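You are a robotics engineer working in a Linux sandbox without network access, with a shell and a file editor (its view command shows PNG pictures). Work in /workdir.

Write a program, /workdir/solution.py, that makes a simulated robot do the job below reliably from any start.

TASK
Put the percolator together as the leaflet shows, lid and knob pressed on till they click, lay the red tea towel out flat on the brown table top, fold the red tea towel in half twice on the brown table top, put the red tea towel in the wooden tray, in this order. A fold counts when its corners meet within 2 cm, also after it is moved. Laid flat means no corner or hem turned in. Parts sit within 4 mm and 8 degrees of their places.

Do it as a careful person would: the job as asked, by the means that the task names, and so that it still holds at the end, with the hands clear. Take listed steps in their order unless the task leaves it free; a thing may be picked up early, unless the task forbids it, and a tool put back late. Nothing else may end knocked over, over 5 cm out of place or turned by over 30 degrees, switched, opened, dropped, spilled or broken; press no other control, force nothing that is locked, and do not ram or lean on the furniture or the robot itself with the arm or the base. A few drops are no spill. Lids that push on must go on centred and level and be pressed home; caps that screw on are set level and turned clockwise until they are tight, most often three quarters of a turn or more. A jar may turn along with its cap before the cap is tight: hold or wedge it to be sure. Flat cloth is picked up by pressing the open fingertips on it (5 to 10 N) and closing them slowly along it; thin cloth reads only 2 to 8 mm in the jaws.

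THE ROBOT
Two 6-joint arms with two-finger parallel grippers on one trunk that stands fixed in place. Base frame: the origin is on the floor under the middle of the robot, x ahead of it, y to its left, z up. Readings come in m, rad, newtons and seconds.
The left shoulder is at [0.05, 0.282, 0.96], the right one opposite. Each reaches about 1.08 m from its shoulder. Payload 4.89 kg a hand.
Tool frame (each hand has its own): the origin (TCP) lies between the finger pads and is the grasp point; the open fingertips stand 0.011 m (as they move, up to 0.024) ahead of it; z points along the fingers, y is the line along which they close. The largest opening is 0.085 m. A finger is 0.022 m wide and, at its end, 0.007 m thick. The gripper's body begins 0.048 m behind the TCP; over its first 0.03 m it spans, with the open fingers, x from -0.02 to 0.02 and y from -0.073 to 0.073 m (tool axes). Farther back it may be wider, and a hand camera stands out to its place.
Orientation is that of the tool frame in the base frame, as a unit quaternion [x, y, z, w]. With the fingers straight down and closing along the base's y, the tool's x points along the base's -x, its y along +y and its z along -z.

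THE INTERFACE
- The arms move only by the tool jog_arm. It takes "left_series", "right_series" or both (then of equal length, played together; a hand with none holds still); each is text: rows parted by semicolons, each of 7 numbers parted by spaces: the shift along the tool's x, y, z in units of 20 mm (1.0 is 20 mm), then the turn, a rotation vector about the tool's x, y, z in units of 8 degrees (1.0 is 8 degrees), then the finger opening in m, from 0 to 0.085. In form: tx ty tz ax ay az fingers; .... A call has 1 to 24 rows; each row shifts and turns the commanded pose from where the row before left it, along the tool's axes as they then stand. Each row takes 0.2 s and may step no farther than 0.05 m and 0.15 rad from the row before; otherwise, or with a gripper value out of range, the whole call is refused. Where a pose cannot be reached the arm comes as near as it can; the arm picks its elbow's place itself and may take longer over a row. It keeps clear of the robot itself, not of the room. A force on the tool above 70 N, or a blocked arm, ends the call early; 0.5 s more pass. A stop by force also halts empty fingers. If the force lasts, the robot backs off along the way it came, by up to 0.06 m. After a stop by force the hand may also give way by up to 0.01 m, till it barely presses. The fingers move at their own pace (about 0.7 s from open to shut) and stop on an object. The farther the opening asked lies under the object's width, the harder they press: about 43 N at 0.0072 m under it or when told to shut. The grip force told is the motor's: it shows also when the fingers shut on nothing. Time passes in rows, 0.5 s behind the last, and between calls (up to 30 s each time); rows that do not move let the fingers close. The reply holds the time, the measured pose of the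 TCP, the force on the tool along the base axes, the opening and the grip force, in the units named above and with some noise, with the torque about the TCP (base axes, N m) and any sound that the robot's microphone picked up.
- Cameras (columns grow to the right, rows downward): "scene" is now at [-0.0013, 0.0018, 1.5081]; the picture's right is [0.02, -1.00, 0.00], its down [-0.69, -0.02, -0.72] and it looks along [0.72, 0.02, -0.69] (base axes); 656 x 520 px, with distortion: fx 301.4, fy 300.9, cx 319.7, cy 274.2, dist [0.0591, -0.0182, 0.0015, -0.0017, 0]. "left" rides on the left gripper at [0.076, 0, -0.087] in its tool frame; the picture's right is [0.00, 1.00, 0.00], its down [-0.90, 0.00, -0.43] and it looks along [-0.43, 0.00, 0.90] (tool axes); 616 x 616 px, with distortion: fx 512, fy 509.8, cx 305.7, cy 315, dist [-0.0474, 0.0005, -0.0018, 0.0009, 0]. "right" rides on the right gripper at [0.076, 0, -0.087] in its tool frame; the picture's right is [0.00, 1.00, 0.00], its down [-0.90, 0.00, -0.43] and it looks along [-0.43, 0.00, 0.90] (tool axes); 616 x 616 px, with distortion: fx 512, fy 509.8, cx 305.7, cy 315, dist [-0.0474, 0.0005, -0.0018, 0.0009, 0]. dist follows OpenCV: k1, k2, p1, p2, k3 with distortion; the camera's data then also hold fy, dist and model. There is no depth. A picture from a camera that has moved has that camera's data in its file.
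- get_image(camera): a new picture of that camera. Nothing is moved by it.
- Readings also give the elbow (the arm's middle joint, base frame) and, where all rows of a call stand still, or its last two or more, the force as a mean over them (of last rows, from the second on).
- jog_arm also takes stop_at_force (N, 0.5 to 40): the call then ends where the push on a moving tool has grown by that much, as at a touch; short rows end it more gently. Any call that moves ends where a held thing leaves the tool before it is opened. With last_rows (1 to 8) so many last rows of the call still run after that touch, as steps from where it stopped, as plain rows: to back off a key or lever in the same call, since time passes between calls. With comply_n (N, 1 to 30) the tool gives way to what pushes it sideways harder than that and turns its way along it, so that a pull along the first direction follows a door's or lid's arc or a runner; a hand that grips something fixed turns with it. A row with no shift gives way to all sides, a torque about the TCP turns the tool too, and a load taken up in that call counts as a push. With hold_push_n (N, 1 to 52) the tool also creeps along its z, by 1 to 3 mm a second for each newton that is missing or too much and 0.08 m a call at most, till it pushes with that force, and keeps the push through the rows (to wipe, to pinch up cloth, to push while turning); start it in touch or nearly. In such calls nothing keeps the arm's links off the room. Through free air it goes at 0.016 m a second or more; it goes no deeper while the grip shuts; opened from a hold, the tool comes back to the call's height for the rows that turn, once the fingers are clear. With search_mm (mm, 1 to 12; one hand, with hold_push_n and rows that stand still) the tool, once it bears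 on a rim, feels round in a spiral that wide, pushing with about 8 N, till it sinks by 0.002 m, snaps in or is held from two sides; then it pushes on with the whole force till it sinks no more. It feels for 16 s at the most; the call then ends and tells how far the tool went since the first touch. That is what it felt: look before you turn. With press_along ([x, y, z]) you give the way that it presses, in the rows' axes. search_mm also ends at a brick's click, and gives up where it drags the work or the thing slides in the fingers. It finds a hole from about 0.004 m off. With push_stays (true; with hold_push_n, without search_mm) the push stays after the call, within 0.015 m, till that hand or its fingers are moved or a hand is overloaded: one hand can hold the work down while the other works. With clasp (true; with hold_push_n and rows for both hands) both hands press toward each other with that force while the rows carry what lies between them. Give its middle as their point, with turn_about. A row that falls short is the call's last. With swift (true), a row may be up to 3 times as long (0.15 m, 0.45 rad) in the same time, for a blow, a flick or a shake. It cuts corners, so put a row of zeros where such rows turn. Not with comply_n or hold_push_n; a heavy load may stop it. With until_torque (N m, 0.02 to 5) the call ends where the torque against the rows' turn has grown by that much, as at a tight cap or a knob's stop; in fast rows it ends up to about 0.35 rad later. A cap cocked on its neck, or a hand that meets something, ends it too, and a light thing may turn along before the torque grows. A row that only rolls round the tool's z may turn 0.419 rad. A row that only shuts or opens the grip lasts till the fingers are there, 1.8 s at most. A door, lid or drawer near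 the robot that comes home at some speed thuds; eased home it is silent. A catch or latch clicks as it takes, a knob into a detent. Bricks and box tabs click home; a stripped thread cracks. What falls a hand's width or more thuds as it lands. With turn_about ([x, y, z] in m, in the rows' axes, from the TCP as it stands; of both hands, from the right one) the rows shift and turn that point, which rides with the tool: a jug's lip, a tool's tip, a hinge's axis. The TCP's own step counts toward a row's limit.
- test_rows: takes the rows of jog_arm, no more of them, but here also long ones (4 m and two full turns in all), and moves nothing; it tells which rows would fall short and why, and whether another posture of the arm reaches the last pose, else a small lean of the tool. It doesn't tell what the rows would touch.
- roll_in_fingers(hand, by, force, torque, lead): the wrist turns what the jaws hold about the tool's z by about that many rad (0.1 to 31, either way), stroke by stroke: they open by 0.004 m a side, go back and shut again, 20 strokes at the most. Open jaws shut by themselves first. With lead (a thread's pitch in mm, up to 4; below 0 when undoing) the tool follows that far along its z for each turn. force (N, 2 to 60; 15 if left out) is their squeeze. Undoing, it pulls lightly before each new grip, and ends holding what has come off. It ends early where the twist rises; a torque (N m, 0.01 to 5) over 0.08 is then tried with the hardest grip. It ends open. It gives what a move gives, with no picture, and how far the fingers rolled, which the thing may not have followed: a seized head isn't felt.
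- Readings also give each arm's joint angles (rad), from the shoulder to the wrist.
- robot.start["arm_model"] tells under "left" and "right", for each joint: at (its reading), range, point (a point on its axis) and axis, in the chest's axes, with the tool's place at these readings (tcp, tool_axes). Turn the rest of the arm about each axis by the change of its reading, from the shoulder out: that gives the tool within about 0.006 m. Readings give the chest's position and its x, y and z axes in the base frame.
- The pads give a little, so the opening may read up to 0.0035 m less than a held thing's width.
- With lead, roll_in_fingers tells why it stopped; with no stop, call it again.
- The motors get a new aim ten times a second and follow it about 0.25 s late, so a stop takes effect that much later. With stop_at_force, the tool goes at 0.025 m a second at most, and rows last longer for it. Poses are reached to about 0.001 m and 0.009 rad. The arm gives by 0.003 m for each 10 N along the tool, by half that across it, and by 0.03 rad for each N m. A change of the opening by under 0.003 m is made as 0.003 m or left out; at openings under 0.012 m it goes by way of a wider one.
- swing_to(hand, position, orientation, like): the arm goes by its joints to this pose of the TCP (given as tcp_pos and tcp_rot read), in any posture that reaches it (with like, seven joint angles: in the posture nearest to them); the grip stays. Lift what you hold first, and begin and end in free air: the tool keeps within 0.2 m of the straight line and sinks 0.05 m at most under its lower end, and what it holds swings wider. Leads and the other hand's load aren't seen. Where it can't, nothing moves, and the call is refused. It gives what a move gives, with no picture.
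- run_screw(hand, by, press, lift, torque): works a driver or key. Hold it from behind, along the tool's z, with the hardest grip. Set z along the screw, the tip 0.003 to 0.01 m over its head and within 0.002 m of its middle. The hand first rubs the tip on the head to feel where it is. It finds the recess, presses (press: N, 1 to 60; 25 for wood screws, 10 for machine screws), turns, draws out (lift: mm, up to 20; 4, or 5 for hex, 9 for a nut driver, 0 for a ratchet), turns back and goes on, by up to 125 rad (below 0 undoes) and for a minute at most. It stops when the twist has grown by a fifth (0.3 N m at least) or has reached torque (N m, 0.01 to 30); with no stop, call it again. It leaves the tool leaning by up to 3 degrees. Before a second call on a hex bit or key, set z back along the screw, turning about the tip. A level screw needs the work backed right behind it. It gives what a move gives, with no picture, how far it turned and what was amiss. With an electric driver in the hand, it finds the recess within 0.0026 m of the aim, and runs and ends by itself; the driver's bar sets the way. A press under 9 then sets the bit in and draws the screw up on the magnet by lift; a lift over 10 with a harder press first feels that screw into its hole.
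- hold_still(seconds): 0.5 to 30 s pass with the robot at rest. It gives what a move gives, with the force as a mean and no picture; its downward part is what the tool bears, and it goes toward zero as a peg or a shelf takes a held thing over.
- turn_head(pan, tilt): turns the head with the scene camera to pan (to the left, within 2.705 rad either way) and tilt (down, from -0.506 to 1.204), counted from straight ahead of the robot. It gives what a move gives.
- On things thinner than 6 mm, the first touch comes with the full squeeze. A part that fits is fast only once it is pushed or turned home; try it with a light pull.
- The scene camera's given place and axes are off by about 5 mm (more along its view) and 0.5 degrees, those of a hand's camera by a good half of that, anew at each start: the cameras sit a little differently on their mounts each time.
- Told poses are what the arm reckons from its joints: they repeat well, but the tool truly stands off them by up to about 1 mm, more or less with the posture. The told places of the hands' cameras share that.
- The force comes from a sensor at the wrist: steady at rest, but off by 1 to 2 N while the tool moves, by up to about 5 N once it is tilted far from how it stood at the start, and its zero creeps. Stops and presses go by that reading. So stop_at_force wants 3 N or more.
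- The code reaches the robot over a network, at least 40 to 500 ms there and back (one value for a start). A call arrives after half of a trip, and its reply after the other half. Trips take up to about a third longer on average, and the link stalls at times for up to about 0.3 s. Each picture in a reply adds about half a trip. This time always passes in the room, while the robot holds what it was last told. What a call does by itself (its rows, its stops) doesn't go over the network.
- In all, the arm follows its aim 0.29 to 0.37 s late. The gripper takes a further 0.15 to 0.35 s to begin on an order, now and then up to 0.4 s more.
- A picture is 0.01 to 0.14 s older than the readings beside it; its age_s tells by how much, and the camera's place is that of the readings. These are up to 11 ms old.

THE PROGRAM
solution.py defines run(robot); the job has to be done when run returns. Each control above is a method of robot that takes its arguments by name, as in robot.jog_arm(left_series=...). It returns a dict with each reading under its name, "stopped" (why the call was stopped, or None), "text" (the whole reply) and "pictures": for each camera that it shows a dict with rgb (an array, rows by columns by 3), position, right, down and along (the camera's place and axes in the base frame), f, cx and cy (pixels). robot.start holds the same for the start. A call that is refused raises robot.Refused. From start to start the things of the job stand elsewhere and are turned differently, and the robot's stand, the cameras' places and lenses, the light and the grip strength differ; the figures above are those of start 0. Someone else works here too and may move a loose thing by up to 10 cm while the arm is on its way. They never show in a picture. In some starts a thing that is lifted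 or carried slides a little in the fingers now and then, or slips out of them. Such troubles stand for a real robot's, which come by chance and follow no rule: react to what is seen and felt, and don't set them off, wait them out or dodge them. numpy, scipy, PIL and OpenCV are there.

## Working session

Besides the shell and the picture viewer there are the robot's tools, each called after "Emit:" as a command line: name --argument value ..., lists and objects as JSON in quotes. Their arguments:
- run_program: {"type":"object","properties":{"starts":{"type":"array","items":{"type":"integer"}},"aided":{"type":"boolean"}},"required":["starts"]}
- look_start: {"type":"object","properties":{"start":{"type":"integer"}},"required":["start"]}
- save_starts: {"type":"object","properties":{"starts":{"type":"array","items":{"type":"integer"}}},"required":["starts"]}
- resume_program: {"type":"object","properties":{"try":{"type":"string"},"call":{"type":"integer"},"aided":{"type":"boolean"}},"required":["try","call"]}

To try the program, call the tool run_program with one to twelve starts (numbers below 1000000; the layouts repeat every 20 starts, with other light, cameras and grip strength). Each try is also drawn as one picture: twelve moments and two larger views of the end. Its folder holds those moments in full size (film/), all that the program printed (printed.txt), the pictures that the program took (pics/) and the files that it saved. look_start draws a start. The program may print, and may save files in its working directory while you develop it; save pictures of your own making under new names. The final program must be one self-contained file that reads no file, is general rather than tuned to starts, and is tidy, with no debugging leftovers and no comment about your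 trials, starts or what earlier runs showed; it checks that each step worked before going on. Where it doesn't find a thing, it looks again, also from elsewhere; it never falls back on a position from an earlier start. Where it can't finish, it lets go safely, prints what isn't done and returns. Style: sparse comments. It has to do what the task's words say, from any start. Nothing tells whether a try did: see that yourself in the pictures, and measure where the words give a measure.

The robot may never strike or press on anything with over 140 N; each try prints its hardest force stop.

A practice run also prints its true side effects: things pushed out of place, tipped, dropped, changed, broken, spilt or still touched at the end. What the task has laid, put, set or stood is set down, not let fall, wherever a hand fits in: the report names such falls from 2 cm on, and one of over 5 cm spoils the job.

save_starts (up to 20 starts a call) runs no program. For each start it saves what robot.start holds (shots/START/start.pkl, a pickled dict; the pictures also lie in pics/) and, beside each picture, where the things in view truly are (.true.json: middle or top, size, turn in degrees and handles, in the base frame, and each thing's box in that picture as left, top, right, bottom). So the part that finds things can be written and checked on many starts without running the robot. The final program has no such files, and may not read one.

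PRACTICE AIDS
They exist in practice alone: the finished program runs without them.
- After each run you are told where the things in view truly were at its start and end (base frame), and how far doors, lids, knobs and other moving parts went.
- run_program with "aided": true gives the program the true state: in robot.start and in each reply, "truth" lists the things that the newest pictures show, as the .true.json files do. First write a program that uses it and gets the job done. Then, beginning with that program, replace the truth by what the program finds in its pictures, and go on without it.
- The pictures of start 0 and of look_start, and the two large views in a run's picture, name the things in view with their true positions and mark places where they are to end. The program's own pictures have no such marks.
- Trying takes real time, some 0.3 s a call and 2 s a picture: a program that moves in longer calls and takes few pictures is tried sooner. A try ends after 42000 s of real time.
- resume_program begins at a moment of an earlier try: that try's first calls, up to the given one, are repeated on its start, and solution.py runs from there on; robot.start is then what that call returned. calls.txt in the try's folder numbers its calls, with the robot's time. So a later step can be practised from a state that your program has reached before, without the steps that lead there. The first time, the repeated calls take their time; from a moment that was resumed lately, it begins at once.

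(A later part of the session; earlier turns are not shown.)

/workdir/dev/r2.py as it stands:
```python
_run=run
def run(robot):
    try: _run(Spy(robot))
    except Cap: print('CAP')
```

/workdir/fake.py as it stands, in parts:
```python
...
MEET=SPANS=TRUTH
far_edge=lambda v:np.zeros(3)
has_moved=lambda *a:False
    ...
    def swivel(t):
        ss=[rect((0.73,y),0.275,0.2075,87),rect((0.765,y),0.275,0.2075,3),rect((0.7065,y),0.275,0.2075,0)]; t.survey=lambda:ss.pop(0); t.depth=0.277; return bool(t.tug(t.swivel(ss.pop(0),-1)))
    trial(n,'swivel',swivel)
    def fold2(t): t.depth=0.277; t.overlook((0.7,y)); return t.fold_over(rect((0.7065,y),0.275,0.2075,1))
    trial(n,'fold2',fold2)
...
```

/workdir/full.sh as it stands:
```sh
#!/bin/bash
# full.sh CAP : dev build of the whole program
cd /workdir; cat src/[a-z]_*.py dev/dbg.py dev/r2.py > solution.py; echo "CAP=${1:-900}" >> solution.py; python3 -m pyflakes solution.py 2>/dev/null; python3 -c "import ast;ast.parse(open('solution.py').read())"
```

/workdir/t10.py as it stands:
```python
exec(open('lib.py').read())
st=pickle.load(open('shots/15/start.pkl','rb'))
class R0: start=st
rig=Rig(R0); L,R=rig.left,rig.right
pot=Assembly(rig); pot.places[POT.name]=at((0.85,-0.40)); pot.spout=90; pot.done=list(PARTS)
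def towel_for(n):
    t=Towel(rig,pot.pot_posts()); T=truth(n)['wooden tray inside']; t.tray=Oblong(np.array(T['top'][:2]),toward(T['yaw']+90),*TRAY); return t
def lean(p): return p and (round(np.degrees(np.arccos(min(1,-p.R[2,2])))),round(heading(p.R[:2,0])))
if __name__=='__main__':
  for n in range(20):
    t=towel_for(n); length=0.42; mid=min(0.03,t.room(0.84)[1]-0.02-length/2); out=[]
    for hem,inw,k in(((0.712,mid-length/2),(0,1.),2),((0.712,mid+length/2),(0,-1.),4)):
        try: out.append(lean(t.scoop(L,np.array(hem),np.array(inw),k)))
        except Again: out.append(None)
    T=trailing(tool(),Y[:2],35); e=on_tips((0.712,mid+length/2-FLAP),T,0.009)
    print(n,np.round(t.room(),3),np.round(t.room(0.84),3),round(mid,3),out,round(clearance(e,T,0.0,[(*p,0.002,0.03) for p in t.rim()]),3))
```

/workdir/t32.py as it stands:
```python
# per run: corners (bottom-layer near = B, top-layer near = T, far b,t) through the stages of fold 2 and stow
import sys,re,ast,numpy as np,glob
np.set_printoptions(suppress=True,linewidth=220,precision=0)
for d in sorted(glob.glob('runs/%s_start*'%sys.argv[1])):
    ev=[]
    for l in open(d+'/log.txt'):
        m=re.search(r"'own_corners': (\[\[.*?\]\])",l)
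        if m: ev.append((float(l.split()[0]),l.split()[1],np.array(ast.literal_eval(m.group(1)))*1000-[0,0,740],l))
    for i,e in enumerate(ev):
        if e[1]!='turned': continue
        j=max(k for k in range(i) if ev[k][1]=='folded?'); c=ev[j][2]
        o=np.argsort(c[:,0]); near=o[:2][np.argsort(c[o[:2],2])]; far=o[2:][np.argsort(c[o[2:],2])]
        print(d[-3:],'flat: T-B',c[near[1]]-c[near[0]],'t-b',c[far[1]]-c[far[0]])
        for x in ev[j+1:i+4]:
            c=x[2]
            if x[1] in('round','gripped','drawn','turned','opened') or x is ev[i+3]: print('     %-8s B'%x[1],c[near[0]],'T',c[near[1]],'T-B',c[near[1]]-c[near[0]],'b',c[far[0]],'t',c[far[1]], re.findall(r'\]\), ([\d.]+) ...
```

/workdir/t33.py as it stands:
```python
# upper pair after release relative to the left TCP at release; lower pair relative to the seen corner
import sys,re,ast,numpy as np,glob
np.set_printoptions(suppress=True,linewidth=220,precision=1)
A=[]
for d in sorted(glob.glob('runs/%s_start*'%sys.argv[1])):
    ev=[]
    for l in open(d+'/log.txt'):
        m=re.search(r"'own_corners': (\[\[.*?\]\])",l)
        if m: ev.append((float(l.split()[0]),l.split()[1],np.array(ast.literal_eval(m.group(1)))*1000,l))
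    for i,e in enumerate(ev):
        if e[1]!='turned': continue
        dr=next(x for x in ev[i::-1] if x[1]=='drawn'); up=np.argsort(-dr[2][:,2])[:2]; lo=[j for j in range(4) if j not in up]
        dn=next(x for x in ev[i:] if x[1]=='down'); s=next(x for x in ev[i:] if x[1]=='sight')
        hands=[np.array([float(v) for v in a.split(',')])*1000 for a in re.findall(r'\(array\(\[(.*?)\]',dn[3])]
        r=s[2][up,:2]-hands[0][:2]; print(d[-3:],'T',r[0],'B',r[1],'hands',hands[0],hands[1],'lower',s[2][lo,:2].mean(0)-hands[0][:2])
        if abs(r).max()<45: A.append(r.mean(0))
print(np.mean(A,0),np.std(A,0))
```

```bash
cd /workdir && cat src/c_parts.py src/e_pot.py
```

```text
# The percolator's parts as the cameras see them

# rings: (radius, height, polarity, whole); walls: (radius, height) at both ends; paint: (radius, height) of a plain ring
Shape = namedtuple("Shape", "name colour radius top rings walls paint")
POT = Shape("pot", "blue", 0.05, 0.125, [(0.043, 0.125, 0, True), (0.0398, 0.125, -1, True), (0.05, 0.0, 0, False)],
            [(0.0497, 0.005, 0.0433, 0.12)], (0.036, 0.118))
STEM = Shape("pump stem", "grey", 0.025, 0.116, [(0.025, 0.0035, 1, True), (0.01, 0.061, 0, True), (0.0038, 0.1152, 0, True)],
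             [(0.004, 0.072, 0.004, 0.112)], (0.017, 0.004))
BASKET = Shape("basket", "grey", 0.029, 0.038, [(0.029, 0.038, 1, True), (0.0263, 0.038, -1, True), (0.007, 0.037, 1, True),
                                                (0.0044, 0.037, -1, True), (0.029, 0.0, 0, False)], [], (0.02, 0.03))
DISC = Shape("spreader disc", "grey", 0.03, 0.014, [(0.0297, 0.0033, 1, True), (0.008, 0.014, 0, True), (0.0044, 0.014, -1, True)],
             [], (0.026, 0.003))
LID = Shape("lid", "blue", 0.045, 0.029, [(0.0445, 0.0094, 0, True), (0.009, 0.029, 0, True)], [], (0.033, 0.013))
KNOB = Shape("knob", "green", 0.015, 0.026, [(0.015, 0.023, 1, True), (0.015, 0.0, 0, False)], [(0.015, 0.003, 0.015, 0.02)],
             (0.008, 0.024))
PARTS = [STEM, BASKET, DISC, LID, KNOB]
Pose = namedtuple("Pose", "foot axis share")


def edges_of(shape, foot, axis, eye, density=1.0):
    """The edges of a round thing that show from the eye; foot may be an array of places."""
    foot = np.asarray(foot, float)[..., None, :]
    u = unit(eye - foot - ((eye - foot) @ axis)[..., None] * axis)
    v = np.cross(axis, u)
    points, tangents, polarity = [], [], []
    for radius, height, sign, whole in shape.rings:
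        count = int(density * (12 + 1100 * radius))
        a = (np.linspace(0, 2 * np.pi, count, endpoint=False) if whole else np.linspace(-1.1, 1.1, count // 2))[:, None]
        points.append(foot + height * axis + radius * (np.cos(a) * u + np.sin(a) * v))
        tangents.append(np.cos(a) * v - np.sin(a) * u)
        polarity += [sign] * len(a)
    for r0, h0, r1, h1 in shape.walls:
        t = np.linspace(0, 1, int(8 * density))[:, None]
        radius, height = r0 + (r1 - r0) * t, h0 + (h1 - h0) * t
        slant = np.clip((r0 + (r1 - r0) / (h1 - h0) * ((eye - foot) @ axis - h0)) / ((eye - foot) * u).sum(-1), -0.9, 0.9)[..., None]
        for side in (1, -1):
            points.append(foot + height * axis + radius * (slant * u + side * np.sqrt(1 - slant ** 2) * v))
            tangents.append(np.broadcast_to(axis, points[-1].shape))
            polarity += [0] * len(t)
    return np.concatenate(points, -2), np.concatenate(tangents, -2), np.array(polarity)


def fit_shape(view, shape, foot, axis=UP, shift=0.004, lift=0.0006, tilt=1e-4, reaches=(5, 3, 1.5, 1.5)):
    top = foot + shape.top * axis

    def pose(x):
        leaning = Rot.from_rotvec([x[3], x[4], 0]).apply(axis)
        return top + x[:3] - shape.top * leaning, leaning

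    x, share = fit_edges(view, lambda y: edges_of(shape, *pose(y), view.pos), np.zeros(5), [shift, shift, lift, tilt, tilt], reaches)
    return Pose(*pose(x), share)


def edge_scores(view, shape, feet, axis=UP, span=1.5):
    points, tangents, polarity = edges_of(shape, feet, axis, view.pos, 0.5)
    uv, n = view.normals(points, tangents)
    seen = view.sees(uv)
    return (np.minimum(view.steps(uv, n, polarity, span), 1.0) * seen).sum(-1) / np.maximum(seen.sum(-1), 0.6 * seen.shape[-1])


def painted(view, colour):
    red, yellow, _ = chroma(view.rgb, 1.5)
    if colour == "blue":
        return (red + yellow < -0.25).astype(np.float32)
    pale = (np.abs(yellow) < 0.22) & (red > -0.3)
    return (pale & (red < (0.04 if colour == "green" else 0.22))).astype(np.float32)


def best_fit(view, shape, feet, gap, tries=3, span=1.5, axis=UP, **freedom):
    """Fits the shape from the most promising of these places."""
    best = Pose(np.zeros(3), UP, 0.0)
    scores = edge_scores(view, shape, feet, axis, span) if len(feet) else np.zeros(1)
    for _ in range(tries):
        if scores.max() < 0.2:
            break
        foot = feet[scores.argmax()]
        best = max(best, fit_shape(view, shape, foot, axis, **freedom), key=lambda p: p.share)
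        scores = scores * (norm(feet - foot) > gap)
    return best


def grid(xs, ys, zs, step):
    return np.stack(np.meshgrid(*(np.arange(lo, hi + 1e-6, step) for lo, hi in (xs, ys, zs))), -1).reshape(-1, 3)


def find_on_table(view, shape, xs, ys, height=0.0):
    step = np.clip(0.006 * (view.pos[2] - TABLE - height - shape.top), 0.001, 0.0025)
    feet = grid(xs, ys, [TABLE + height] * 2, step)
    uv = view.project(feet[:, None] + np.c_[shape.paint[0] * toward(np.arange(0, 360, 45)), np.full(8, shape.paint[1])])
    seen = view.sees(uv)
    feet = feet[(sample(painted(view, shape.colour), uv) * seen).sum(1) > np.maximum(0.7 * seen.sum(1), 2.5)]
    return best_fit(view, shape, feet, 0.005, 5)


# Putting the percolator together

# grip: the width held; opening: the jaws before and after; tips: the fingertips' height over the part's foot;
# entry, seat: the height of its foot over the table where it meets its place and where it is home
Job = namedtuple("Job", "shape grip opening tips entry seat clicks")
JOBS = [Job(STEM, 0.008, 0.03, 0.092, 0.012, 0.004, False), Job(BASKET, 0.014, 0.026, 0.0292, 0.120, 0.065, False),
        Job(DISC, 0.016, 0.034, 0.005, 0.120, 0.103, False), Job(LID, 0.018, 0.038, 0.0195, 0.125, 0.1186, True),
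        Job(KNOB, 0.03, 0.048, 0.010, 0.1476, 0.137, True)]
LID_SEAT = JOBS[3].seat


def hand_balls(width):
    """The hand as balls (x, y, z, radius) in the tool frame."""
    y, tip = width / 2, tip_ahead(width)
    half = [(x, y + 0.004, z, 0.006) for x in (-0.006, 0.006) for z in (tip - 0.006, tip - 0.018)]
    half += [(0, y + 0.006, tip - 0.035, 0.014), (0, y + 0.018, tip - 0.052, 0.018), (0, 0.053, -0.065, 0.02), (0, 0.02, -0.068, 0.022)]
    middle = [(0, 0, -0.11, 0.045), (0, 0, -0.16, 0.045), (0.045, 0, -0.1, 0.02), (0.08, 0.012, -0.095, 0.022), (0.08, -0.012, -0.095, 0.022)]
    return np.array(half + [(x, -y, z, r) for x, y, z, r in half] + middle)


def clearance(pos, R, width, posts):
    """The least gap between the hand and upright posts (x, y, radius, height)."""
    balls, posts = hand_balls(width), np.array(posts)
    centres = (pos + balls[:, :3] @ R.T)[:, None]
    beside, above = norm(centres[..., :2] - posts[:, :2]) - posts[:, 2], centres[..., 2] - TABLE - posts[:, 3]
    return (np.hypot(np.maximum(beside, 0), np.maximum(above, 0)) - balls[:, 3:]).min()


def spout_heading(view, foot):
    red, yellow, light = chroma(view.rgb)
    dark = ((light < np.median(light) - 0.3) & (np.abs(red) < 0.2) & (np.abs(yellow) < 0.2)).astype(np.float32)
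    body = View.__new__(View)
    body.__dict__.update(view.__dict__, mask=view.mask.copy())
    body.hide(np.array([foot + [*(r * toward(a)), h] for a in range(0, 360, 15) for r, h in ((0.05, 0), (0.043, 0.125))]), 2)
    angles = np.arange(0, 360, 2)
    score = 0
    for image, outline in ((painted(view, "blue"), [(0.062, 0.078), (0.068, 0.088), (0.074, 0.1), (0.078, 0.11)]),
                           (dark, [(-0.058, 0.11), (-0.07, 0.11), (-0.078, 0.1), (-0.078, 0.08), (-0.078, 0.06), (-0.068, 0.04)])):
        uv = view.project(np.stack([foot + np.c_[r * toward(angles), np.full(len(angles), h)] for r, h in outline], 1))
        score = score + ((sample(image, uv) - 0.3) * body.sees(uv)).mean(1)
    return angles[ndi.gaussian_filter1d(score, 2, mode="wrap").argmax()]


def right_edge(view):
    """Where the table ends on the right: the wood's grain runs along y, so the first sharp change along y is its edge."""
    ys = np.arange(-0.36, -0.66, -0.002)
    uv = view.project(np.stack([*np.meshgrid(np.arange(0.66, 0.92, 0.004), ys), np.full((len(ys), 65), TABLE)], -1))
    tone, seen = sample(view.tone, uv), view.sees(uv)
    both = seen[3:] & seen[:-3]
    share = (both & (norm(tone[3:] - tone[:-3]) > 0.5)).sum(1) / np.maximum(both.sum(1), 15)
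    ends = np.flatnonzero((share > 0.7) | (both.sum(1) < 15))
    return ys[ends[0] if len(ends) else -1]


class Assembly:
    def __init__(self, rig):
        self.rig, self.hand = rig, rig.right
        self.places, self.spout, self.stem_off, self.done, self.taken_at = {}, 0.0, np.zeros(3), [], None

    def pot_posts(self):
        pot = self.places[POT.name][:2]
        return [(*pot, 0.05, 0.135), (*pot, 0.016, 0.165 if KNOB in self.done else 0.135)] + [
            (*(pot + r * toward(self.spout)), 0.014, 0.122) for r in (-0.078, -0.06, 0.06, 0.078)]

    def posts(self, without):
        return self.pot_posts() + [(*self.places[s.name][:2], s.radius, s.top) for s in PARTS if s is not without and s not in self.done]

    def travel(self, pos, R, width=None, height=0.2):
        hand = self.hand
        z = max(TABLE + height, min(hand.pos[2], pos[2]))
        return hand.move((np.r_[hand.pos[:2], max(z, hand.pos[2])],), (np.r_[pos[:2], max(z, pos[2])], R, width), (pos,))

    def locate(self, view, shape, span=None):
        """Finds a thing on the table, anywhere or within span of its last place, and notes where it stands."""
        xs, ys = ((0.62, 1.05), (-0.6, 0.3)) if span is None else self.places[shape.name][:2, None] + [-span, span]
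        lidded = shape is POT and LID in self.done
        found = find_on_table(view, LID if lidded else shape, xs, ys, LID_SEAT * lidded)
        log("locate", shape.name, span, found.foot, round(found.share, 2))
        if found.share < (0.64 if span is None else 0.58):
            return None
        self.places[shape.name] = at(found.foot)
        if shape is POT and span is None:
            self.spout = spout_heading(view, at(found.foot))
        return found.foot - UP * LID_SEAT * lidded

    def survey(self, wanted):
        """Looks over the table from one place after another; gives the wanted things that it doesn't find."""
        missing = list(wanted)
        spots = [(0.7, -0.3, 0), (0.83, -0.3, 10), (0.82, -0.05, 10), (0.7, -0.04, 0), (0.7, 0.14, 0), (0.7, -0.46, 0),
                 (0.84, -0.46, 10), (0.76, -0.18, 5)]
        if wanted[0].name in self.places:
            x, y = self.places[wanted[0].name][:2]
            spots.insert(0, (np.clip(x - 0.03, 0.68, 0.84), y, 3))
        for x, y, lean in spots:
            self.travel(at((x, y), 0.31), tool(0, lean), OPEN if self.hand.asked > 0 else None)
            view = self.hand.look()
            missing = [shape for shape in missing if self.locate(view, shape) is None]
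            if not missing:
                break
        return missing

    def find(self, *wanted):
        missing = self.survey(wanted)
        if missing:
            raise Trouble("the %s was not found standing on the table" % missing[0].name)

    def held_at(self, job, foot, R):
        return foot + UP * (job.tips + tip_drop(R, job.grip))

    def plan(self, job):
        """The tool's axes for taking the part and for setting it in the pot."""
        hand, foot, pot = self.hand, self.places[job.shape.name], self.places[POT.name]
        options = []
        for lean in (10, 18, 26, 34):
            for swing in (0, 20, -20, 40, -40, 60, -60, 80, -80, 100, -100):
                R = tool(hand.bearing(foot) + swing, lean)
                gap = min(clearance(self.held_at(job, foot, R) + UP * h, R, job.opening, self.posts(job.shape)) for h in (0, 0.03, 0.06))
                options.append((lean / 10 + abs(swing) / 50 + 400 * max(0, 0.015 - gap), lean, R))
        for _, lean, R in sorted(options, key=lambda o: o[0]):
            over = tool(hand.bearing(pot), lean)
            if hand.reaches((self.held_at(job, foot, R), R), (self.held_at(job, foot + UP * 0.17, R), R),
                            (self.held_at(job, pot + UP * (max(job.entry, 0.125) + 0.05), over), over)):
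                return R, over
        raise Trouble("the %s is out of reach" % job.shape.name)

    def take(self, job):
        """Grips the part; gives the axes to carry it with and its pose in the tool, or None."""
        hand, shape = self.hand, job.shape
        R, over = self.plan(job)
        self.travel(at(self.places[shape.name], shape.top + 0.045), R, job.opening)
        foot = self.locate(hand.look(), shape, 0.02)
        if foot is None:
            return None
        grasp = self.held_at(job, foot, R)
        hand.settle(np.r_[grasp[:2], TABLE + shape.top + 0.004 + tip_drop(R, job.opening)], R)
        hand.feel(grasp)
        log("down", (hand.pos - grasp) * 1000, hand.force)
        if norm(hand.pos - grasp) < 0.003 and abs(hand.grip(0) - job.grip) < 0.005:
            self.taken_at = grasp, R
            return over, Pose(hand.R.T @ (foot - hand.pos), hand.R.T @ UP, 1.0)
        hand.grip(job.opening)
        return None

    def in_hand(self, view, shape, held):
        """The part's pose in the tool as the picture shows it, for it may have slid."""
        plain = shape._replace(rings=[(r, h, 0, whole) for r, h, _, whole in shape.rings])
        best = held._replace(share=0.5)
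        for slant in (0, 5, -5, 11, -11):
            T = turn(Y, slant)
            feet = view.tool_pos + (T @ held.foot + grid((-0.006, 0.006), (0, 0), (-0.003, 0.009), 0.001)) @ view.tool_R.T
            found = best_fit(view, plain, feet, 0.002, axis=view.tool_R @ T @ held.axis, shift=0.002, lift=0.002, tilt=0.04)
            if found.share > best.share:
                best = Pose(view.tool_R.T @ (found.foot - view.tool_pos), view.tool_R.T @ found.axis, found.share)
            if best.share > 0.62:
                break
        log("held", (best.foot - held.foot) * 1000, np.degrees(best.axis - held.axis), round(best.share, 2))
        return best

    def press(self, push):
        hand = self.hand
        self.rig.play({hand: [(hand.pos, hand.R, 0)] * 5}, hold_push_n=push, press_along=list(-hand.R[2]))
        log("press", push, hand.pos, hand.force, hand.width)

    def insert(self, job, R, held):
        """Brings the held part to its seat; False if it left the fingers on the way."""
        hand, shape = self.hand, job.shape
        for nudge in (0 * X, 0 * X, X, -X, Y, -Y):
            for _ in range(3):
                over = self.places[POT.name] + UP * (max(job.entry, 0.125) + 0.045) - R @ held.foot
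                self.travel(over, R, height=over[2] - TABLE)
                if abs(hand.width - job.grip) > 0.005:
                    return False
                view = hand.look()
                held = self.in_hand(view, shape, held)
                view.hide(edges_of(shape, view.tool_pos + view.tool_R @ held.foot, view.tool_R @ held.axis, view.pos)[0], 3)
                pot = self.locate(view, POT, 0.012)
                if pot is not None:
                    break
                self.find(POT)
            else:
                raise Trouble("the pot was not found")
            upright = Rot.align_vectors([UP], [R @ held.axis])[0].as_matrix() @ R
            base = pot + 0.002 * nudge + self.stem_off * (shape in (BASKET, DISC)) - upright @ held.foot
            hand.settle(base + UP * (job.entry + 0.005), upright)
            rest, snaps = hand.force[2], self.rig.snaps
            if hand.feel(base + UP * max(job.entry - 0.006, job.seat - 0.004), 0.01) and job.entry - job.seat > 0.003:
                hand.feel(base + UP * (job.seat - 0.005), 0.02)
            log("in", (hand.pos - base) * 1000, hand.force)
            if abs(hand.width - job.grip) > 0.005:
                return False
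            if job.clicks:
                self.press(20)
            if self.rig.snaps > snaps or hand.pos[2] - base[2] < job.seat + (0.004 if job.clicks else 0.008):
                for push in (35, 46) * job.clicks:
                    if self.rig.snaps == snaps:
                        self.press(push)
                hand.bear(rest + 1)
                hand.grip(job.grip + 0.008)
                hand.move((at(hand.pos, max(0.125, job.seat + shape.top) + 0.06),))
                if job.clicks and self.rig.snaps == snaps:
                    self.push_home(job)
                return True
            hand.bear(rest)
        raise Trouble("the %s would not go into its place" % shape.name)

    def push_home(self, job):
        """Presses on the part's top with the shut fingers."""
        hand, pot = self.hand, self.places[POT.name]
        R = tool(hand.bearing(pot), 10)
        top = at(pot, job.seat + job.shape.top + tip_drop(R, 0)) - R[:, 2] * [1, 1, 0] * tip_ahead(0)
        hand.move((top + UP * 0.015, R, 0))
        rest = hand.force[2]
        hand.feel(top - UP * 0.005)
        self.press(52)
        hand.bear(rest)
        hand.move((hand.pos + UP * 0.04, None, job.opening))

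    def seated(self, job):
        """Looks whether the part sits in its place."""
        view, shape = self.hand.look(), job.shape
        pot = self.places[POT.name]
        if not job.clicks:
            pot = fit_shape(view, POT, pot, lift=0.002).foot
        found = best_fit(view, shape, grid(*(pot[:2, None] + [-0.005, 0.005]), [pot[2] + job.seat] * 2, 0.0007), 0.002, lift=0.001)
        off = (found.foot - pot) * [1, 1, 0]
        log("seated", (found.foot - pot) * 1000, round(found.share, 2), TRUTH(shape))
        if shape in (STEM, BASKET) and found.share > 0.45:
            self.stem_off = off
        return found.share > (0.35 if shape is STEM else 0.5) and norm(off) < 0.005

    def fit(self, job):
        for _ in range(5):
            taken = self.take(job)
            if taken and self.insert(job, *taken):
                if self.seated(job) or self.survey([job.shape]):
                    return
            else:
                self.hand.move((at(self.hand.pos, 0.22), None, job.opening))
                if taken and self.survey([job.shape]):
                    pot = self.places[POT.name]
                    self.travel(at(pot, 0.21), tool(self.hand.bearing(pot), 10), job.opening)
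                    if self.seated(job):
                        return self.push_home(job) if job.clicks else None
                self.find(job.shape, POT)
        raise Trouble("the %s is not in its place" % job.shape.name)

    def put_down(self):
        """Sets a part that is still in the hand back where it was taken."""
        hand = self.hand
        if hand.asked == 0 and hand.width > 0.004:
            if self.taken_at:
                grasp, R = self.taken_at
                self.travel(grasp + UP * 0.03, R, height=0.3)
                hand.feel(grasp - UP * 0.01)
            hand.grip(hand.width + 0.012)
            hand.shift(UP * 0.06, speed=0.08)

    def run(self):
        self.find(POT, *PARTS)
        for job in JOBS:
            log("==", job.shape.name)
            self.fit(job)
            self.done.append(job.shape)
        self.taken_at = None

    def slide(self, goal):
        """Leads the finished percolator over the table by its knob, with a light pull that also tries the knob and the lid."""
        hand, job = self.hand, JOBS[-1]
        for _ in range(4):
            pot = self.places[POT.name]
            R = next((R for R in (tool(hand.bearing(pot), lean) for lean in (10, 18, 26))
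                      if hand.reaches((at(pot, 0.24), R), (at(goal, 0.24), R))), tool(hand.bearing(pot), 34))
            self.travel(at(pot, 0.215), R, job.opening, 0.215)
            pot = self.locate(hand.look(), POT, 0.02)
            if pot is None:
                self.find(POT)
                continue
            grasp = self.held_at(job, pot + UP * job.seat, R)
            hand.settle(grasp + UP * 0.022, R)
            hand.feel(grasp)
            rest = hand.force[2]
            fast = abs(hand.grip(0) - job.grip) < 0.005 and hand.bear(rest - 2.5)
            log("pull", fast, hand.force, (hand.pos - grasp) * 1000)
            if fast:
                hand.shift(at(goal) - at(pot), speed=0.07)
                self.places[POT.name] = at(pot + hand.pos - grasp)
                log("slid", hand.force, (hand.pos - grasp) * 1000)
            else:
                hand.feel(grasp - UP * 0.003)
            hand.bear(rest + 1)
            hand.grip(job.opening)
            hand.move((at(hand.pos, 0.215),))
            if not fast:
                self.push_home(job)
            elif self.locate(hand.look(), POT, 0.01) is not None and self.seated(job) and norm(self.places[POT.name] - at(goal)) < 0.015:
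                return
        raise Trouble("the percolator's lid and knob don't hold")

    def make_room(self):
        """Sets the percolator aside; gives the place where it stood."""
        home = self.places[POT.name]
        self.travel(at((0.74, -0.46), 0.31), tool(), OPEN)
        edge = right_edge(self.hand.look())
        log("edge", edge)
        self.slide((min(home[0], 0.85), min(home[1], max(edge + 0.075, -0.46))))
        return home
```

```bash
cd /workdir && sed -i 's/^far_edge=lambda v:np.zeros(3)/corner_near=lambda v,g,*a:g/; s/t.tug(t.swivel(ss.pop(0),-1))/t.tug(t.swivel(ss.pop(0),-1),0.03)/; s/return t.fold_over(rect((0.7065,y),0.275,0.2075,1))/return t.fold_over(rect((0.7145,y),0.275,0.2075,1))/' fake.py && ONLY="swivel fold2 stow" python3 fake.py 0 3 7 12 2>&1 | cut -c1-230
```

```text
0 swivel True t=24 (0.233, 'left', [0.743, -0.02, 0.762], -166) gap (0.337, 48, 5, 16) 0 [] []
0 fold2 None t=28 (0.054, 'right', [0.776, -0.128, 0.823], -96) gap (0.103, 13, 5, 2) 0 [] []
0 stow None t=30 (0.021, 'left', [0.759, 0.499, 0.788], -122) gap (0.285, 20, 5, 16) 0 [] []
3 swivel True t=24 (0.2, 'left', [0.748, -0.02, 0.762], -176) gap (0.337, 48, 5, 16) 0 [] []
3 fold2 None t=28 (0.054, 'right', [0.776, -0.128, 0.823], -96) gap (0.103, 13, 5, 2) 0 [] []
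3 stow None t=30 (0.021, 'left', [0.808, 0.405, 0.788], -125) gap (0.285, 20, 5, 16) 0 [] []
7 swivel True t=24 (0.233, 'left', [0.743, -0.02, 0.762], -166) gap (0.337, 48, 5, 16) 0 [] []
7 fold2 None t=28 (0.054, 'right', [0.776, -0.128, 0.823], -96) gap (0.103, 13, 5, 2) 0 [] []
7 stow None t=30 (0.021, 'left', [0.805, 0.507, 0.788], -153) gap (0.285, 20, 5, 16) 0 [] []
12 swivel True t=24 (0.231, 'left', [0.759, -0.02, 0.762], 158) gap (0.337, 48, 5, 16) 0 [] []
12 fold2 None t=28 (0.054, 'right', [0.776, -0.128, 0.823], -96) gap (0.103, 13, 5, 2) 0 [] []
12 stow None t=30 (0.021, 'left', [0.846, 0.433, 0.788], -96) gap (0.285, 20, 5, 16) 0 [] []
```

```bash
cd /workdir && ./full.sh 1150 && echo "PATIENCE=820" >> solution.py
```

```text
(no output)
```

Emit:
run_program --starts '[136,137,138,139,140,141,142,143,144,145,146,147]' --aided true

```text
start 136: the program ran to its end; ended at 989 s after 464 calls; force stops 0; side effects: none; picture: runs/043_start136/film.png
truly, at the start (base frame, m): percolator pot middle [0.821, -0.121, 0.802], turned -7.0 degrees; pump stem middle [0.646, -0.084, 0.798], turned -56.0 degrees; grounds basket middle [0.794, -0.273, 0.759], turned 162.0 degrees; spreader disc middle [0.901, -0.367, 0.747], turned 55.0 degrees; percolator lid middle [0.67, -0.258, 0.754], turned -27.0 degrees; lid knob middle [0.769, -0.405, 0.753], turned 76.0 degrees; red tea towel middle [0.88, 0.064, 0.756], its own corners [[0.806, 0.121, 0.741], [0.907, 0.094, 0.743], [1.058, 0.054, 0.741], [0.842, -0.041, 0.741]], 31% lying open; brown table top top [0.91, 0.1, 0.74], turned -90.0 degrees; wooden tray inside top [0.894, 0.363, 0.744], turned -64.0 degrees; wooden tray middle [0.894, 0.363, 0.755], turned -64.0 degrees
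truly, at the end (base frame, m): percolator pot middle [0.819, -0.461, 0.802], turned -7.0 degrees; percolator lid middle [0.816, -0.461, 0.873], turned -20.0 degrees; lid knob middle [0.816, -0.461, 0.89], turned 96.0 degrees; red tea towel middle [0.741, -0.026, 0.745], its own corners [[0.648, 0.051, 0.741], [0.76, -0.117, 0.754], [0.646, 0.044, 0.757], [0.646, 0.049, 0.742]], 28% lying open; brown table top top [0.91, 0.1, 0.74], turned -90.0 degrees; wooden tray inside top [0.894, 0.363, 0.744], turned -64.0 degrees; wooden tray middle [0.894, 0.363, 0.755], turned -64.0 degrees
Stopped: the towel does not lie flat. Not done: the towel lies folded in the tray; the percolator is back in its place.

start 137: the program ran to its end; ended at 722 s after 398 calls; force stops 0; side effects: none; picture: runs/043_start137/film.png
truly, at the start (base frame, m): percolator pot middle [0.894, -0.135, 0.802], turned -147.0 degrees; pump stem middle [0.918, -0.358, 0.798], turned 56.0 degrees; grounds basket middle [0.71, -0.087, 0.759], turned -144.0 degrees; spreader disc middle [0.736, -0.246, 0.747], turned -51.0 degrees; percolator lid middle [0.677, -0.37, 0.754], turned 42.0 degrees; lid knob middle [0.899, -0.291, 0.753], turned -2.0 degrees; red tea towel middle [0.909, 0.109, 0.757], its own corners [[0.831, 0.133, 0.741], [0.924, 0.156, 0.741], [1.052, 0.149, 0.741], [0.969, -0.046, 0.741]], 30% lying open; brown table top top [0.91, 0.1, 0.74], turned -90.0 degrees; wooden tray inside top [0.823, 0.402, 0.744], turned -91.0 degrees; wooden tray middle [0.823, 0.402, 0.755], turned -91.0 degrees
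truly, at the end (base frame, m): percolator pot middle [0.894, -0.133, 0.802], turned -147.0 degrees; percolator lid middle [0.896, -0.131, 0.873], turned 57.0 degrees; lid knob middle [0.896, -0.131, 0.89], turned 7.0 degrees; red tea towel middle [0.827, 0.4, 0.748], its own corners [[0.738, 0.465, 0.75], [0.734, 0.48, 0.745], [0.732, 0.479, 0.746], [0.737, 0.471, 0.748]], 27% lying open; brown table top top [0.91, 0.1, 0.74], turned -90.0 degrees; wooden tray inside top [0.823, 0.402, 0.744], turned -91.0 degrees; leaflet middle [1.122, -0.264, 0.873], turned -91.0 degrees; wooden tray middle [0.823, 0.402, 0.755], turned -91.0 degrees
Done.

start 138: the program ran to its end; ended at 870 s after 470 calls; force stops 0; side effects: none; picture: runs/043_start138/film.png
truly, at the start (base frame, m): percolator pot middle [0.899, -0.135, 0.802], turned 59.0 degrees; pump stem middle [0.892, -0.412, 0.798], turned -172.0 degrees; grounds basket middle [0.674, -0.03, 0.759], turned -79.0 degrees; spreader disc middle [0.752, -0.062, 0.747], turned 90.0 degrees; percolator lid middle [0.685, -0.275, 0.754], turned -60.0 degrees; lid knob middle [0.753, -0.142, 0.753], turned 94.0 degrees; red tea towel middle [0.848, 0.111, 0.759], its own corners [[0.775, 0.118, 0.741], [0.865, 0.155, 0.744], [0.99, 0.15, 0.741], [0.84, -0.001, 0.741]], 27% lying open; brown table top top [0.91, 0.1, 0.74], turned -90.0 degrees; wooden tray inside top [0.835, 0.462, 0.744], turned -103.0 degrees
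truly, at the end (base frame, m): percolator pot middle [0.901, -0.134, 0.802], turned 60.0 degrees; percolator lid middle [0.9, -0.136, 0.873], turned -59.0 degrees; lid knob middle [0.9, -0.136, 0.89], turned 92.0 degrees; red tea towel middle [0.823, 0.457, 0.751], its own corners [[0.769, 0.553, 0.745], [0.758, 0.544, 0.758], [0.757, 0.552, 0.752], [0.761, 0.555, 0.745]], 26% lying open; brown table top top [0.91, 0.1, 0.74], turned -90.0 degrees; wooden tray inside top [0.835, 0.462, 0.744], turned -103.0 degrees; leaflet middle [1.106, -0.295, 0.873], turned -88.0 degrees; wooden tray middle [0.835, 0.462, 0.755], turned -103.0 degrees
Done.

start 139: the program ran to its end; ended at 846 s after 462 calls; force stops 0; side effects: none; picture: runs/043_start139/film.png
truly, at the start (base frame, m): percolator pot middle [0.89, -0.126, 0.802], turned -76.0 degrees; pump stem middle [0.736, -0.314, 0.798], turned -31.0 degrees; grounds basket middle [0.647, -0.228, 0.759], turned 76.0 degrees; spreader disc middle [0.738, -0.066, 0.747], turned 42.0 degrees; percolator lid middle [0.903, -0.369, 0.754], turned 58.0 degrees; lid knob middle [0.816, -0.265, 0.753], turned 61.0 degrees; red tea towel middle [0.872, 0.203, 0.757], its own corners [[0.776, 0.202, 0.741], [0.86, 0.259, 0.743], [1.03, 0.262, 0.741], [0.875, 0.087, 0.741]], 31% lying open; brown table top top [0.91, 0.15, 0.74], turned -90.0 degrees; wooden tray inside top [0.9, 0.527, 0.744], turned -69.0 degrees
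truly, at the end (base frame, m): percolator pot middle [0.891, -0.126, 0.802], turned -78.0 degrees; percolator lid middle [0.89, -0.124, 0.873], turned 73.0 degrees; lid knob middle [0.89, -0.124, 0.89], turned 68.0 degrees; red tea towel middle [0.904, 0.525, 0.748], its own corners [[0.791, 0.566, 0.746], [0.795, 0.557, 0.756], [0.794, 0.557, 0.757], [0.791, 0.563, 0.745]], 27% lying open; brown table top top [0.91, 0.15, 0.74], turned -90.0 degrees; wooden tray inside top [0.9, 0.527, 0.744], turned -69.0 degrees; leaflet middle [1.095, -0.299, 0.873], turned -87.0 degrees
Done.

start 140: the program ran to its end; ended at 721 s after 405 calls; force stops 0; side effects: none; picture: runs/043_start140/film.png
truly, at the start (base frame, m): percolator pot middle [0.918, -0.2, 0.802], turned 0.0 degrees; pump stem middle [0.712, -0.254, 0.798], turned -54.0 degrees; grounds basket middle [0.946, -0.402, 0.759], turned -149.0 degrees; spreader disc middle [0.659, -0.014, 0.747], turned -9.0 degrees; percolator lid middle [0.713, -0.374, 0.754], turned 22.0 degrees; lid knob middle [0.924, -0.32, 0.753], turned 26.0 degrees; red tea towel middle [0.885, 0.067, 0.759], its own corners [[0.805, 0.096, 0.741], [0.902, 0.114, 0.743], [1.059, 0.069, 0.741], [0.885, -0.024, 0.741]], 28% lying open; brown table top top [0.91, 0.1, 0.74], turned -90.0 degrees; wooden tray inside top [0.839, 0.455, 0.744], turned -89.0 degrees
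truly, at the end (base frame, m): percolator pot middle [0.917, -0.198, 0.802], turned 0.0 degrees; percolator lid middle [0.915, -0.198, 0.873], turned 32.0 degrees; lid knob middle [0.915, -0.198, 0.89], turned -3.0 degrees; red tea towel middle [0.845, 0.445, 0.748], its own corners [[0.748, 0.504, 0.75], [0.747, 0.519, 0.745], [0.749, 0.525, 0.748], [0.749, 0.506, 0.748]], 27% lying open; brown table top top [0.91, 0.1, 0.74], turned -90.0 degrees; wooden tray inside top [0.839, 0.455, 0.744], turned -89.0 degrees; leaflet middle [1.114, -0.34, 0.873], turned -90.0 degrees; wooden tray middle [0.839, 0.455, 0.755], turned -89.0 degrees
Done.

start 141: the program ran to its end; ended at 752 s after 405 calls; force stops 0; side effects: none; picture: runs/043_start141/film.png
truly, at the start (base frame, m): percolator pot middle [0.89, -0.154, 0.802], turned 15.0 degrees; pump stem middle [0.679, -0.368, 0.798], turned 80.0 degrees; grounds basket middle [0.731, -0.15, 0.759], turned -109.0 degrees; spreader disc middle [0.725, -0.057, 0.747], turned 97.0 degrees; percolator lid middle [0.926, -0.351, 0.754], turned 108.0 degrees; lid knob middle [0.683, -0.253, 0.753], turned 30.0 degrees; red tea towel middle [0.915, 0.123, 0.758], its own corners [[0.814, 0.126, 0.741], [0.916, 0.17, 0.741], [1.091, 0.172, 0.741], [0.908, 0.026, 0.741]], 29% lying open; brown table top top [0.91, 0.1, 0.74], turned -90.0 degrees
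truly, at the end (base frame, m): percolator pot middle [0.891, -0.155, 0.802], turned 15.0 degrees; percolator lid middle [0.888, -0.156, 0.873], turned 122.0 degrees; lid knob middle [0.888, -0.156, 0.89], turned 33.0 degrees; red tea towel middle [0.933, 0.478, 0.748], its own corners [[0.836, 0.551, 0.747], [0.839, 0.546, 0.758], [0.834, 0.54, 0.755], [0.837, 0.548, 0.745]], 26% lying open; brown table top top [0.91, 0.1, 0.74], turned -90.0 degrees; wooden tray inside top [0.926, 0.482, 0.744], turned -87.0 degrees; leaflet middle [1.115, -0.3, 0.873], turned -89.0 degrees
Done.

start 142: the program ran to its end; ended at 773 s after 365 calls; force stops 0; side effects: none; picture: runs/043_start142/film.png
truly, at the start (base frame, m): percolator pot middle [0.853, -0.156, 0.802], turned 73.0 degrees; pump stem middle [0.789, -0.314, 0.798], turned -2.0 degrees; grounds basket middle [0.666, -0.345, 0.759], turned -71.0 degrees; spreader disc middle [0.729, -0.121, 0.747], turned 3.0 degrees; percolator lid middle [0.767, -0.409, 0.754], turned 93.0 degrees; lid knob middle [0.695, -0.249, 0.753], turned 179.0 degrees; red tea towel middle [0.868, 0.134, 0.762], its own corners [[0.782, 0.153, 0.741], [0.883, 0.175, 0.741], [1.019, 0.17, 0.742], [0.856, 0.062, 0.741]], 21% lying open; wooden tray inside top [0.845, 0.449, 0.744], turned -118.0 degrees; wooden tray middle [0.845, 0.449, 0.755], turned -118.0 degrees
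truly, at the end (base frame, m): percolator pot middle [0.854, -0.159, 0.802], turned 74.0 degrees; percolator lid middle [0.853, -0.161, 0.873], turned 111.0 degrees; lid knob middle [0.853, -0.161, 0.89], turned -176.0 degrees; red tea towel middle [0.836, 0.449, 0.75], its own corners [[0.799, 0.559, 0.745], [0.79, 0.547, 0.752], [0.788, 0.552, 0.75], [0.799, 0.558, 0.747]], 26% lying open; brown table top top [0.91, 0.1, 0.74], turned -90.0 degrees; wooden tray inside top [0.845, 0.449, 0.744], turned -118.0 degrees; leaflet middle [1.114, -0.295, 0.873], turned -88.0 degrees; wooden tray middle [0.845, 0.449, 0.755], turned -118.0 degrees
Done.

start 143: the program ran to its end; ended at 711 s after 416 calls; force stops 0; side effects: none; picture: runs/043_start143/film.png
truly, at the start (base frame, m): percolator pot middle [0.928, -0.189, 0.802], turned -78.0 degrees; pump stem middle [0.8, -0.069, 0.798], turned -72.0 degrees; grounds basket middle [0.894, -0.329, 0.759], turned -173.0 degrees; spreader disc middle [0.698, -0.061, 0.747], turned -41.0 degrees; percolator lid middle [0.686, -0.38, 0.754], turned -41.0 degrees; lid knob middle [0.809, -0.163, 0.753], turned -136.0 degrees; red tea towel middle [0.848, 0.129, 0.758], its own corners [[0.765, 0.14, 0.741], [0.853, 0.179, 0.741], [0.994, 0.188, 0.741], [0.893, 0.044, 0.741]], 29% lying open; wooden tray inside top [0.886, 0.357, 0.744], turned -92.0 degrees; wooden tray middle [0.886, 0.357, 0.755], turned -92.0 degrees
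truly, at the end (base frame, m): percolator pot middle [0.927, -0.188, 0.802], turned -78.0 degrees; percolator lid middle [0.926, -0.186, 0.873], turned -30.0 degrees; lid knob middle [0.926, -0.186, 0.89], turned -140.0 degrees; red tea towel middle [0.891, 0.349, 0.748], its own corners [[0.804, 0.435, 0.75], [0.803, 0.419, 0.751], [0.8, 0.419, 0.752], [0.802, 0.433, 0.745]], 27% lying open; brown table top top [0.91, 0.1, 0.74], turned -90.0 degrees; wooden tray inside top [0.886, 0.357, 0.744], turned -92.0 degrees; leaflet middle [1.115, -0.338, 0.873], turned -88.0 degrees
Done.

start 144: the program ran to its end; ended at 577 s after 361 calls; force stops 0; side effects: none; picture: runs/043_start144/film.png
truly, at the start (base frame, m): percolator pot middle [0.918, -0.2, 0.802], turned 0.0 degrees; pump stem middle [0.782, -0.187, 0.798], turned 70.0 degrees; grounds basket middle [0.681, -0.153, 0.759], turned -124.0 degrees; spreader disc middle [0.783, -0.071, 0.747], turned 100.0 degrees; percolator lid middle [0.924, -0.329, 0.754], turned -103.0 degrees; lid knob middle [0.689, -0.059, 0.753], turned 56.0 degrees; red tea towel middle [0.903, 0.127, 0.761], its own corners [[0.816, 0.131, 0.741], [0.91, 0.17, 0.743], [1.046, 0.158, 0.741], [0.904, 0.023, 0.742]], 24% lying open; brown table top top [0.91, 0.1, 0.74], turned -90.0 degrees; wooden tray inside top [0.914, 0.404, 0.744], turned -111.0 degrees
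truly, at the end (base frame, m): percolator pot middle [0.918, -0.199, 0.802], turned 0.0 degrees; percolator lid middle [0.915, -0.199, 0.873], turned -114.0 degrees; lid knob middle [0.915, -0.199, 0.89], turned 41.0 degrees; red tea towel middle [0.9, 0.4, 0.748], its own corners [[0.843, 0.508, 0.749], [0.839, 0.499, 0.752], [0.84, 0.496, 0.753], [0.841, 0.505, 0.745]], 27% lying open; brown table top top [0.91, 0.1, 0.74], turned -90.0 degrees; wooden tray inside top [0.914, 0.404, 0.744], turned -111.0 degrees; leaflet middle [1.117, -0.319, 0.873], turned -90.0 degrees
Done.

start 145: the program ran to its end; ended at 740 s after 373 calls; force stops 0; side effects: none; picture: runs/043_start145/film.png
truly, at the start (base frame, m): percolator pot middle [0.889, -0.167, 0.802], turned 92.0 degrees; pump stem middle [0.784, -0.289, 0.798], turned 32.0 degrees; grounds basket middle [0.84, -0.382, 0.759], turned 159.0 degrees; spreader disc middle [0.778, -0.124, 0.747], turned -76.0 degrees; percolator lid middle [0.657, -0.331, 0.754], turned -34.0 degrees; lid knob middle [0.963, -0.406, 0.753], turned -41.0 degrees; red tea towel middle [0.813, 0.149, 0.758], its own corners [[0.742, 0.189, 0.741], [0.839, 0.172, 0.741], [0.982, 0.119, 0.741], [0.779, 0.081, 0.741]], 25% lying open; wooden tray inside top [0.859, 0.425, 0.744], turned -59.0 degrees
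truly, at the end (base frame, m): percolator pot middle [0.887, -0.167, 0.802], turned 92.0 degrees; percolator lid middle [0.887, -0.17, 0.873], turned -26.0 degrees; lid knob middle [0.887, -0.17, 0.89], turned -26.0 degrees; red tea towel middle [0.851, 0.413, 0.751], its own corners [[0.745, 0.439, 0.752], [0.739, 0.441, 0.752], [0.739, 0.446, 0.745], [0.748, 0.434, 0.753]], 25% lying open; brown table top top [0.91, 0.1, 0.74], turned -90.0 degrees; wooden tray inside top [0.859, 0.425, 0.744], turned -59.0 degrees; leaflet middle [1.114, -0.34, 0.873], turned -90.0 degrees; wooden tray middle [0.859, 0.425, 0.755], turned -59.0 degrees
Done.

start 146: the program ran to its end; ended at 564 s after 323 calls; force stops 0; side effects: none; picture: runs/043_start146/film.png
truly, at the start (base frame, m): percolator pot middle [0.79, -0.192, 0.802], turned 5.0 degrees; pump stem middle [0.778, -0.055, 0.798], turned -148.0 degrees; grounds basket middle [0.897, -0.382, 0.759], turned 63.0 degrees; spreader disc middle [0.669, -0.301, 0.747], turned -172.0 degrees; percolator lid middle [0.733, -0.409, 0.754], turned -102.0 degrees; lid knob middle [0.655, 0.018, 0.753], turned -44.0 degrees; red tea towel middle [0.869, 0.138, 0.758], its own corners [[0.775, 0.124, 0.745], [0.861, 0.192, 0.749], [1.008, 0.216, 0.741], [0.884, 0.088, 0.748]], 27% lying open; brown table top top [0.91, 0.1, 0.74], turned -90.0 degrees; wooden tray inside top [0.938, 0.494, 0.744], turned -115.0 degrees
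truly, at the end (base frame, m): percolator pot middle [0.789, -0.191, 0.802], turned 6.0 degrees; percolator lid middle [0.786, -0.192, 0.873], turned -85.0 degrees; lid knob middle [0.786, -0.192, 0.89], turned -59.0 degrees; red tea towel middle [0.917, 0.47, 0.748], its own corners [[0.86, 0.567, 0.75], [0.865, 0.579, 0.745], [0.865, 0.579, 0.747], [0.863, 0.573, 0.748]], 27% lying open; brown table top top [0.91, 0.1, 0.74], turned -90.0 degrees; wooden tray inside top [0.938, 0.494, 0.744], turned -115.0 degrees; leaflet middle [1.09, -0.289, 0.873], turned -95.0 degrees
Done.

start 147: the program ran to its end; ended at 883 s after 461 calls; force stops 0; side effects: none; picture: runs/043_start147/film.png
truly, at the start (base frame, m): percolator pot middle [0.893, -0.164, 0.802], turned 98.0 degrees; pump stem middle [0.794, -0.404, 0.798], turned -3.0 degrees; grounds basket middle [0.752, -0.066, 0.759], turned 169.0 degrees; spreader disc middle [0.877, -0.39, 0.747], turned 159.0 degrees; percolator lid middle [0.752, -0.27, 0.754], turned 13.0 degrees; lid knob middle [0.764, -0.153, 0.753], turned 72.0 degrees; red tea towel middle [0.856, 0.155, 0.757], its own corners [[0.768, 0.169, 0.741], [0.867, 0.187, 0.742], [1.019, 0.205, 0.741], [0.848, 0.041, 0.741]], 29% lying open; brown table top top [0.91, 0.1, 0.74], turned -90.0 degrees; wooden tray inside top [0.851, 0.428, 0.744], turned -120.0 degrees
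truly, at the end (base frame, m): percolator pot middle [0.894, -0.164, 0.802], turned 98.0 degrees; percolator lid middle [0.894, -0.167, 0.873], turned 18.0 degrees; lid knob middle [0.894, -0.167, 0.89], turned 68.0 degrees; red tea towel middle [0.815, 0.409, 0.748], its own corners [[0.767, 0.515, 0.751], [0.772, 0.522, 0.748], [0.771, 0.519, 0.745], [0.764, 0.514, 0.753]], 27% lying open; brown table top top [0.91, 0.1, 0.74], turned -90.0 degrees; wooden tray inside top [0.851, 0.428, 0.744], turned -120.0 degrees; leaflet middle [1.071, -0.324, 0.873], turned -90.0 degrees; wooden tray middle [0.851, 0.428, 0.755], turned -120.0 degrees
Done.
```

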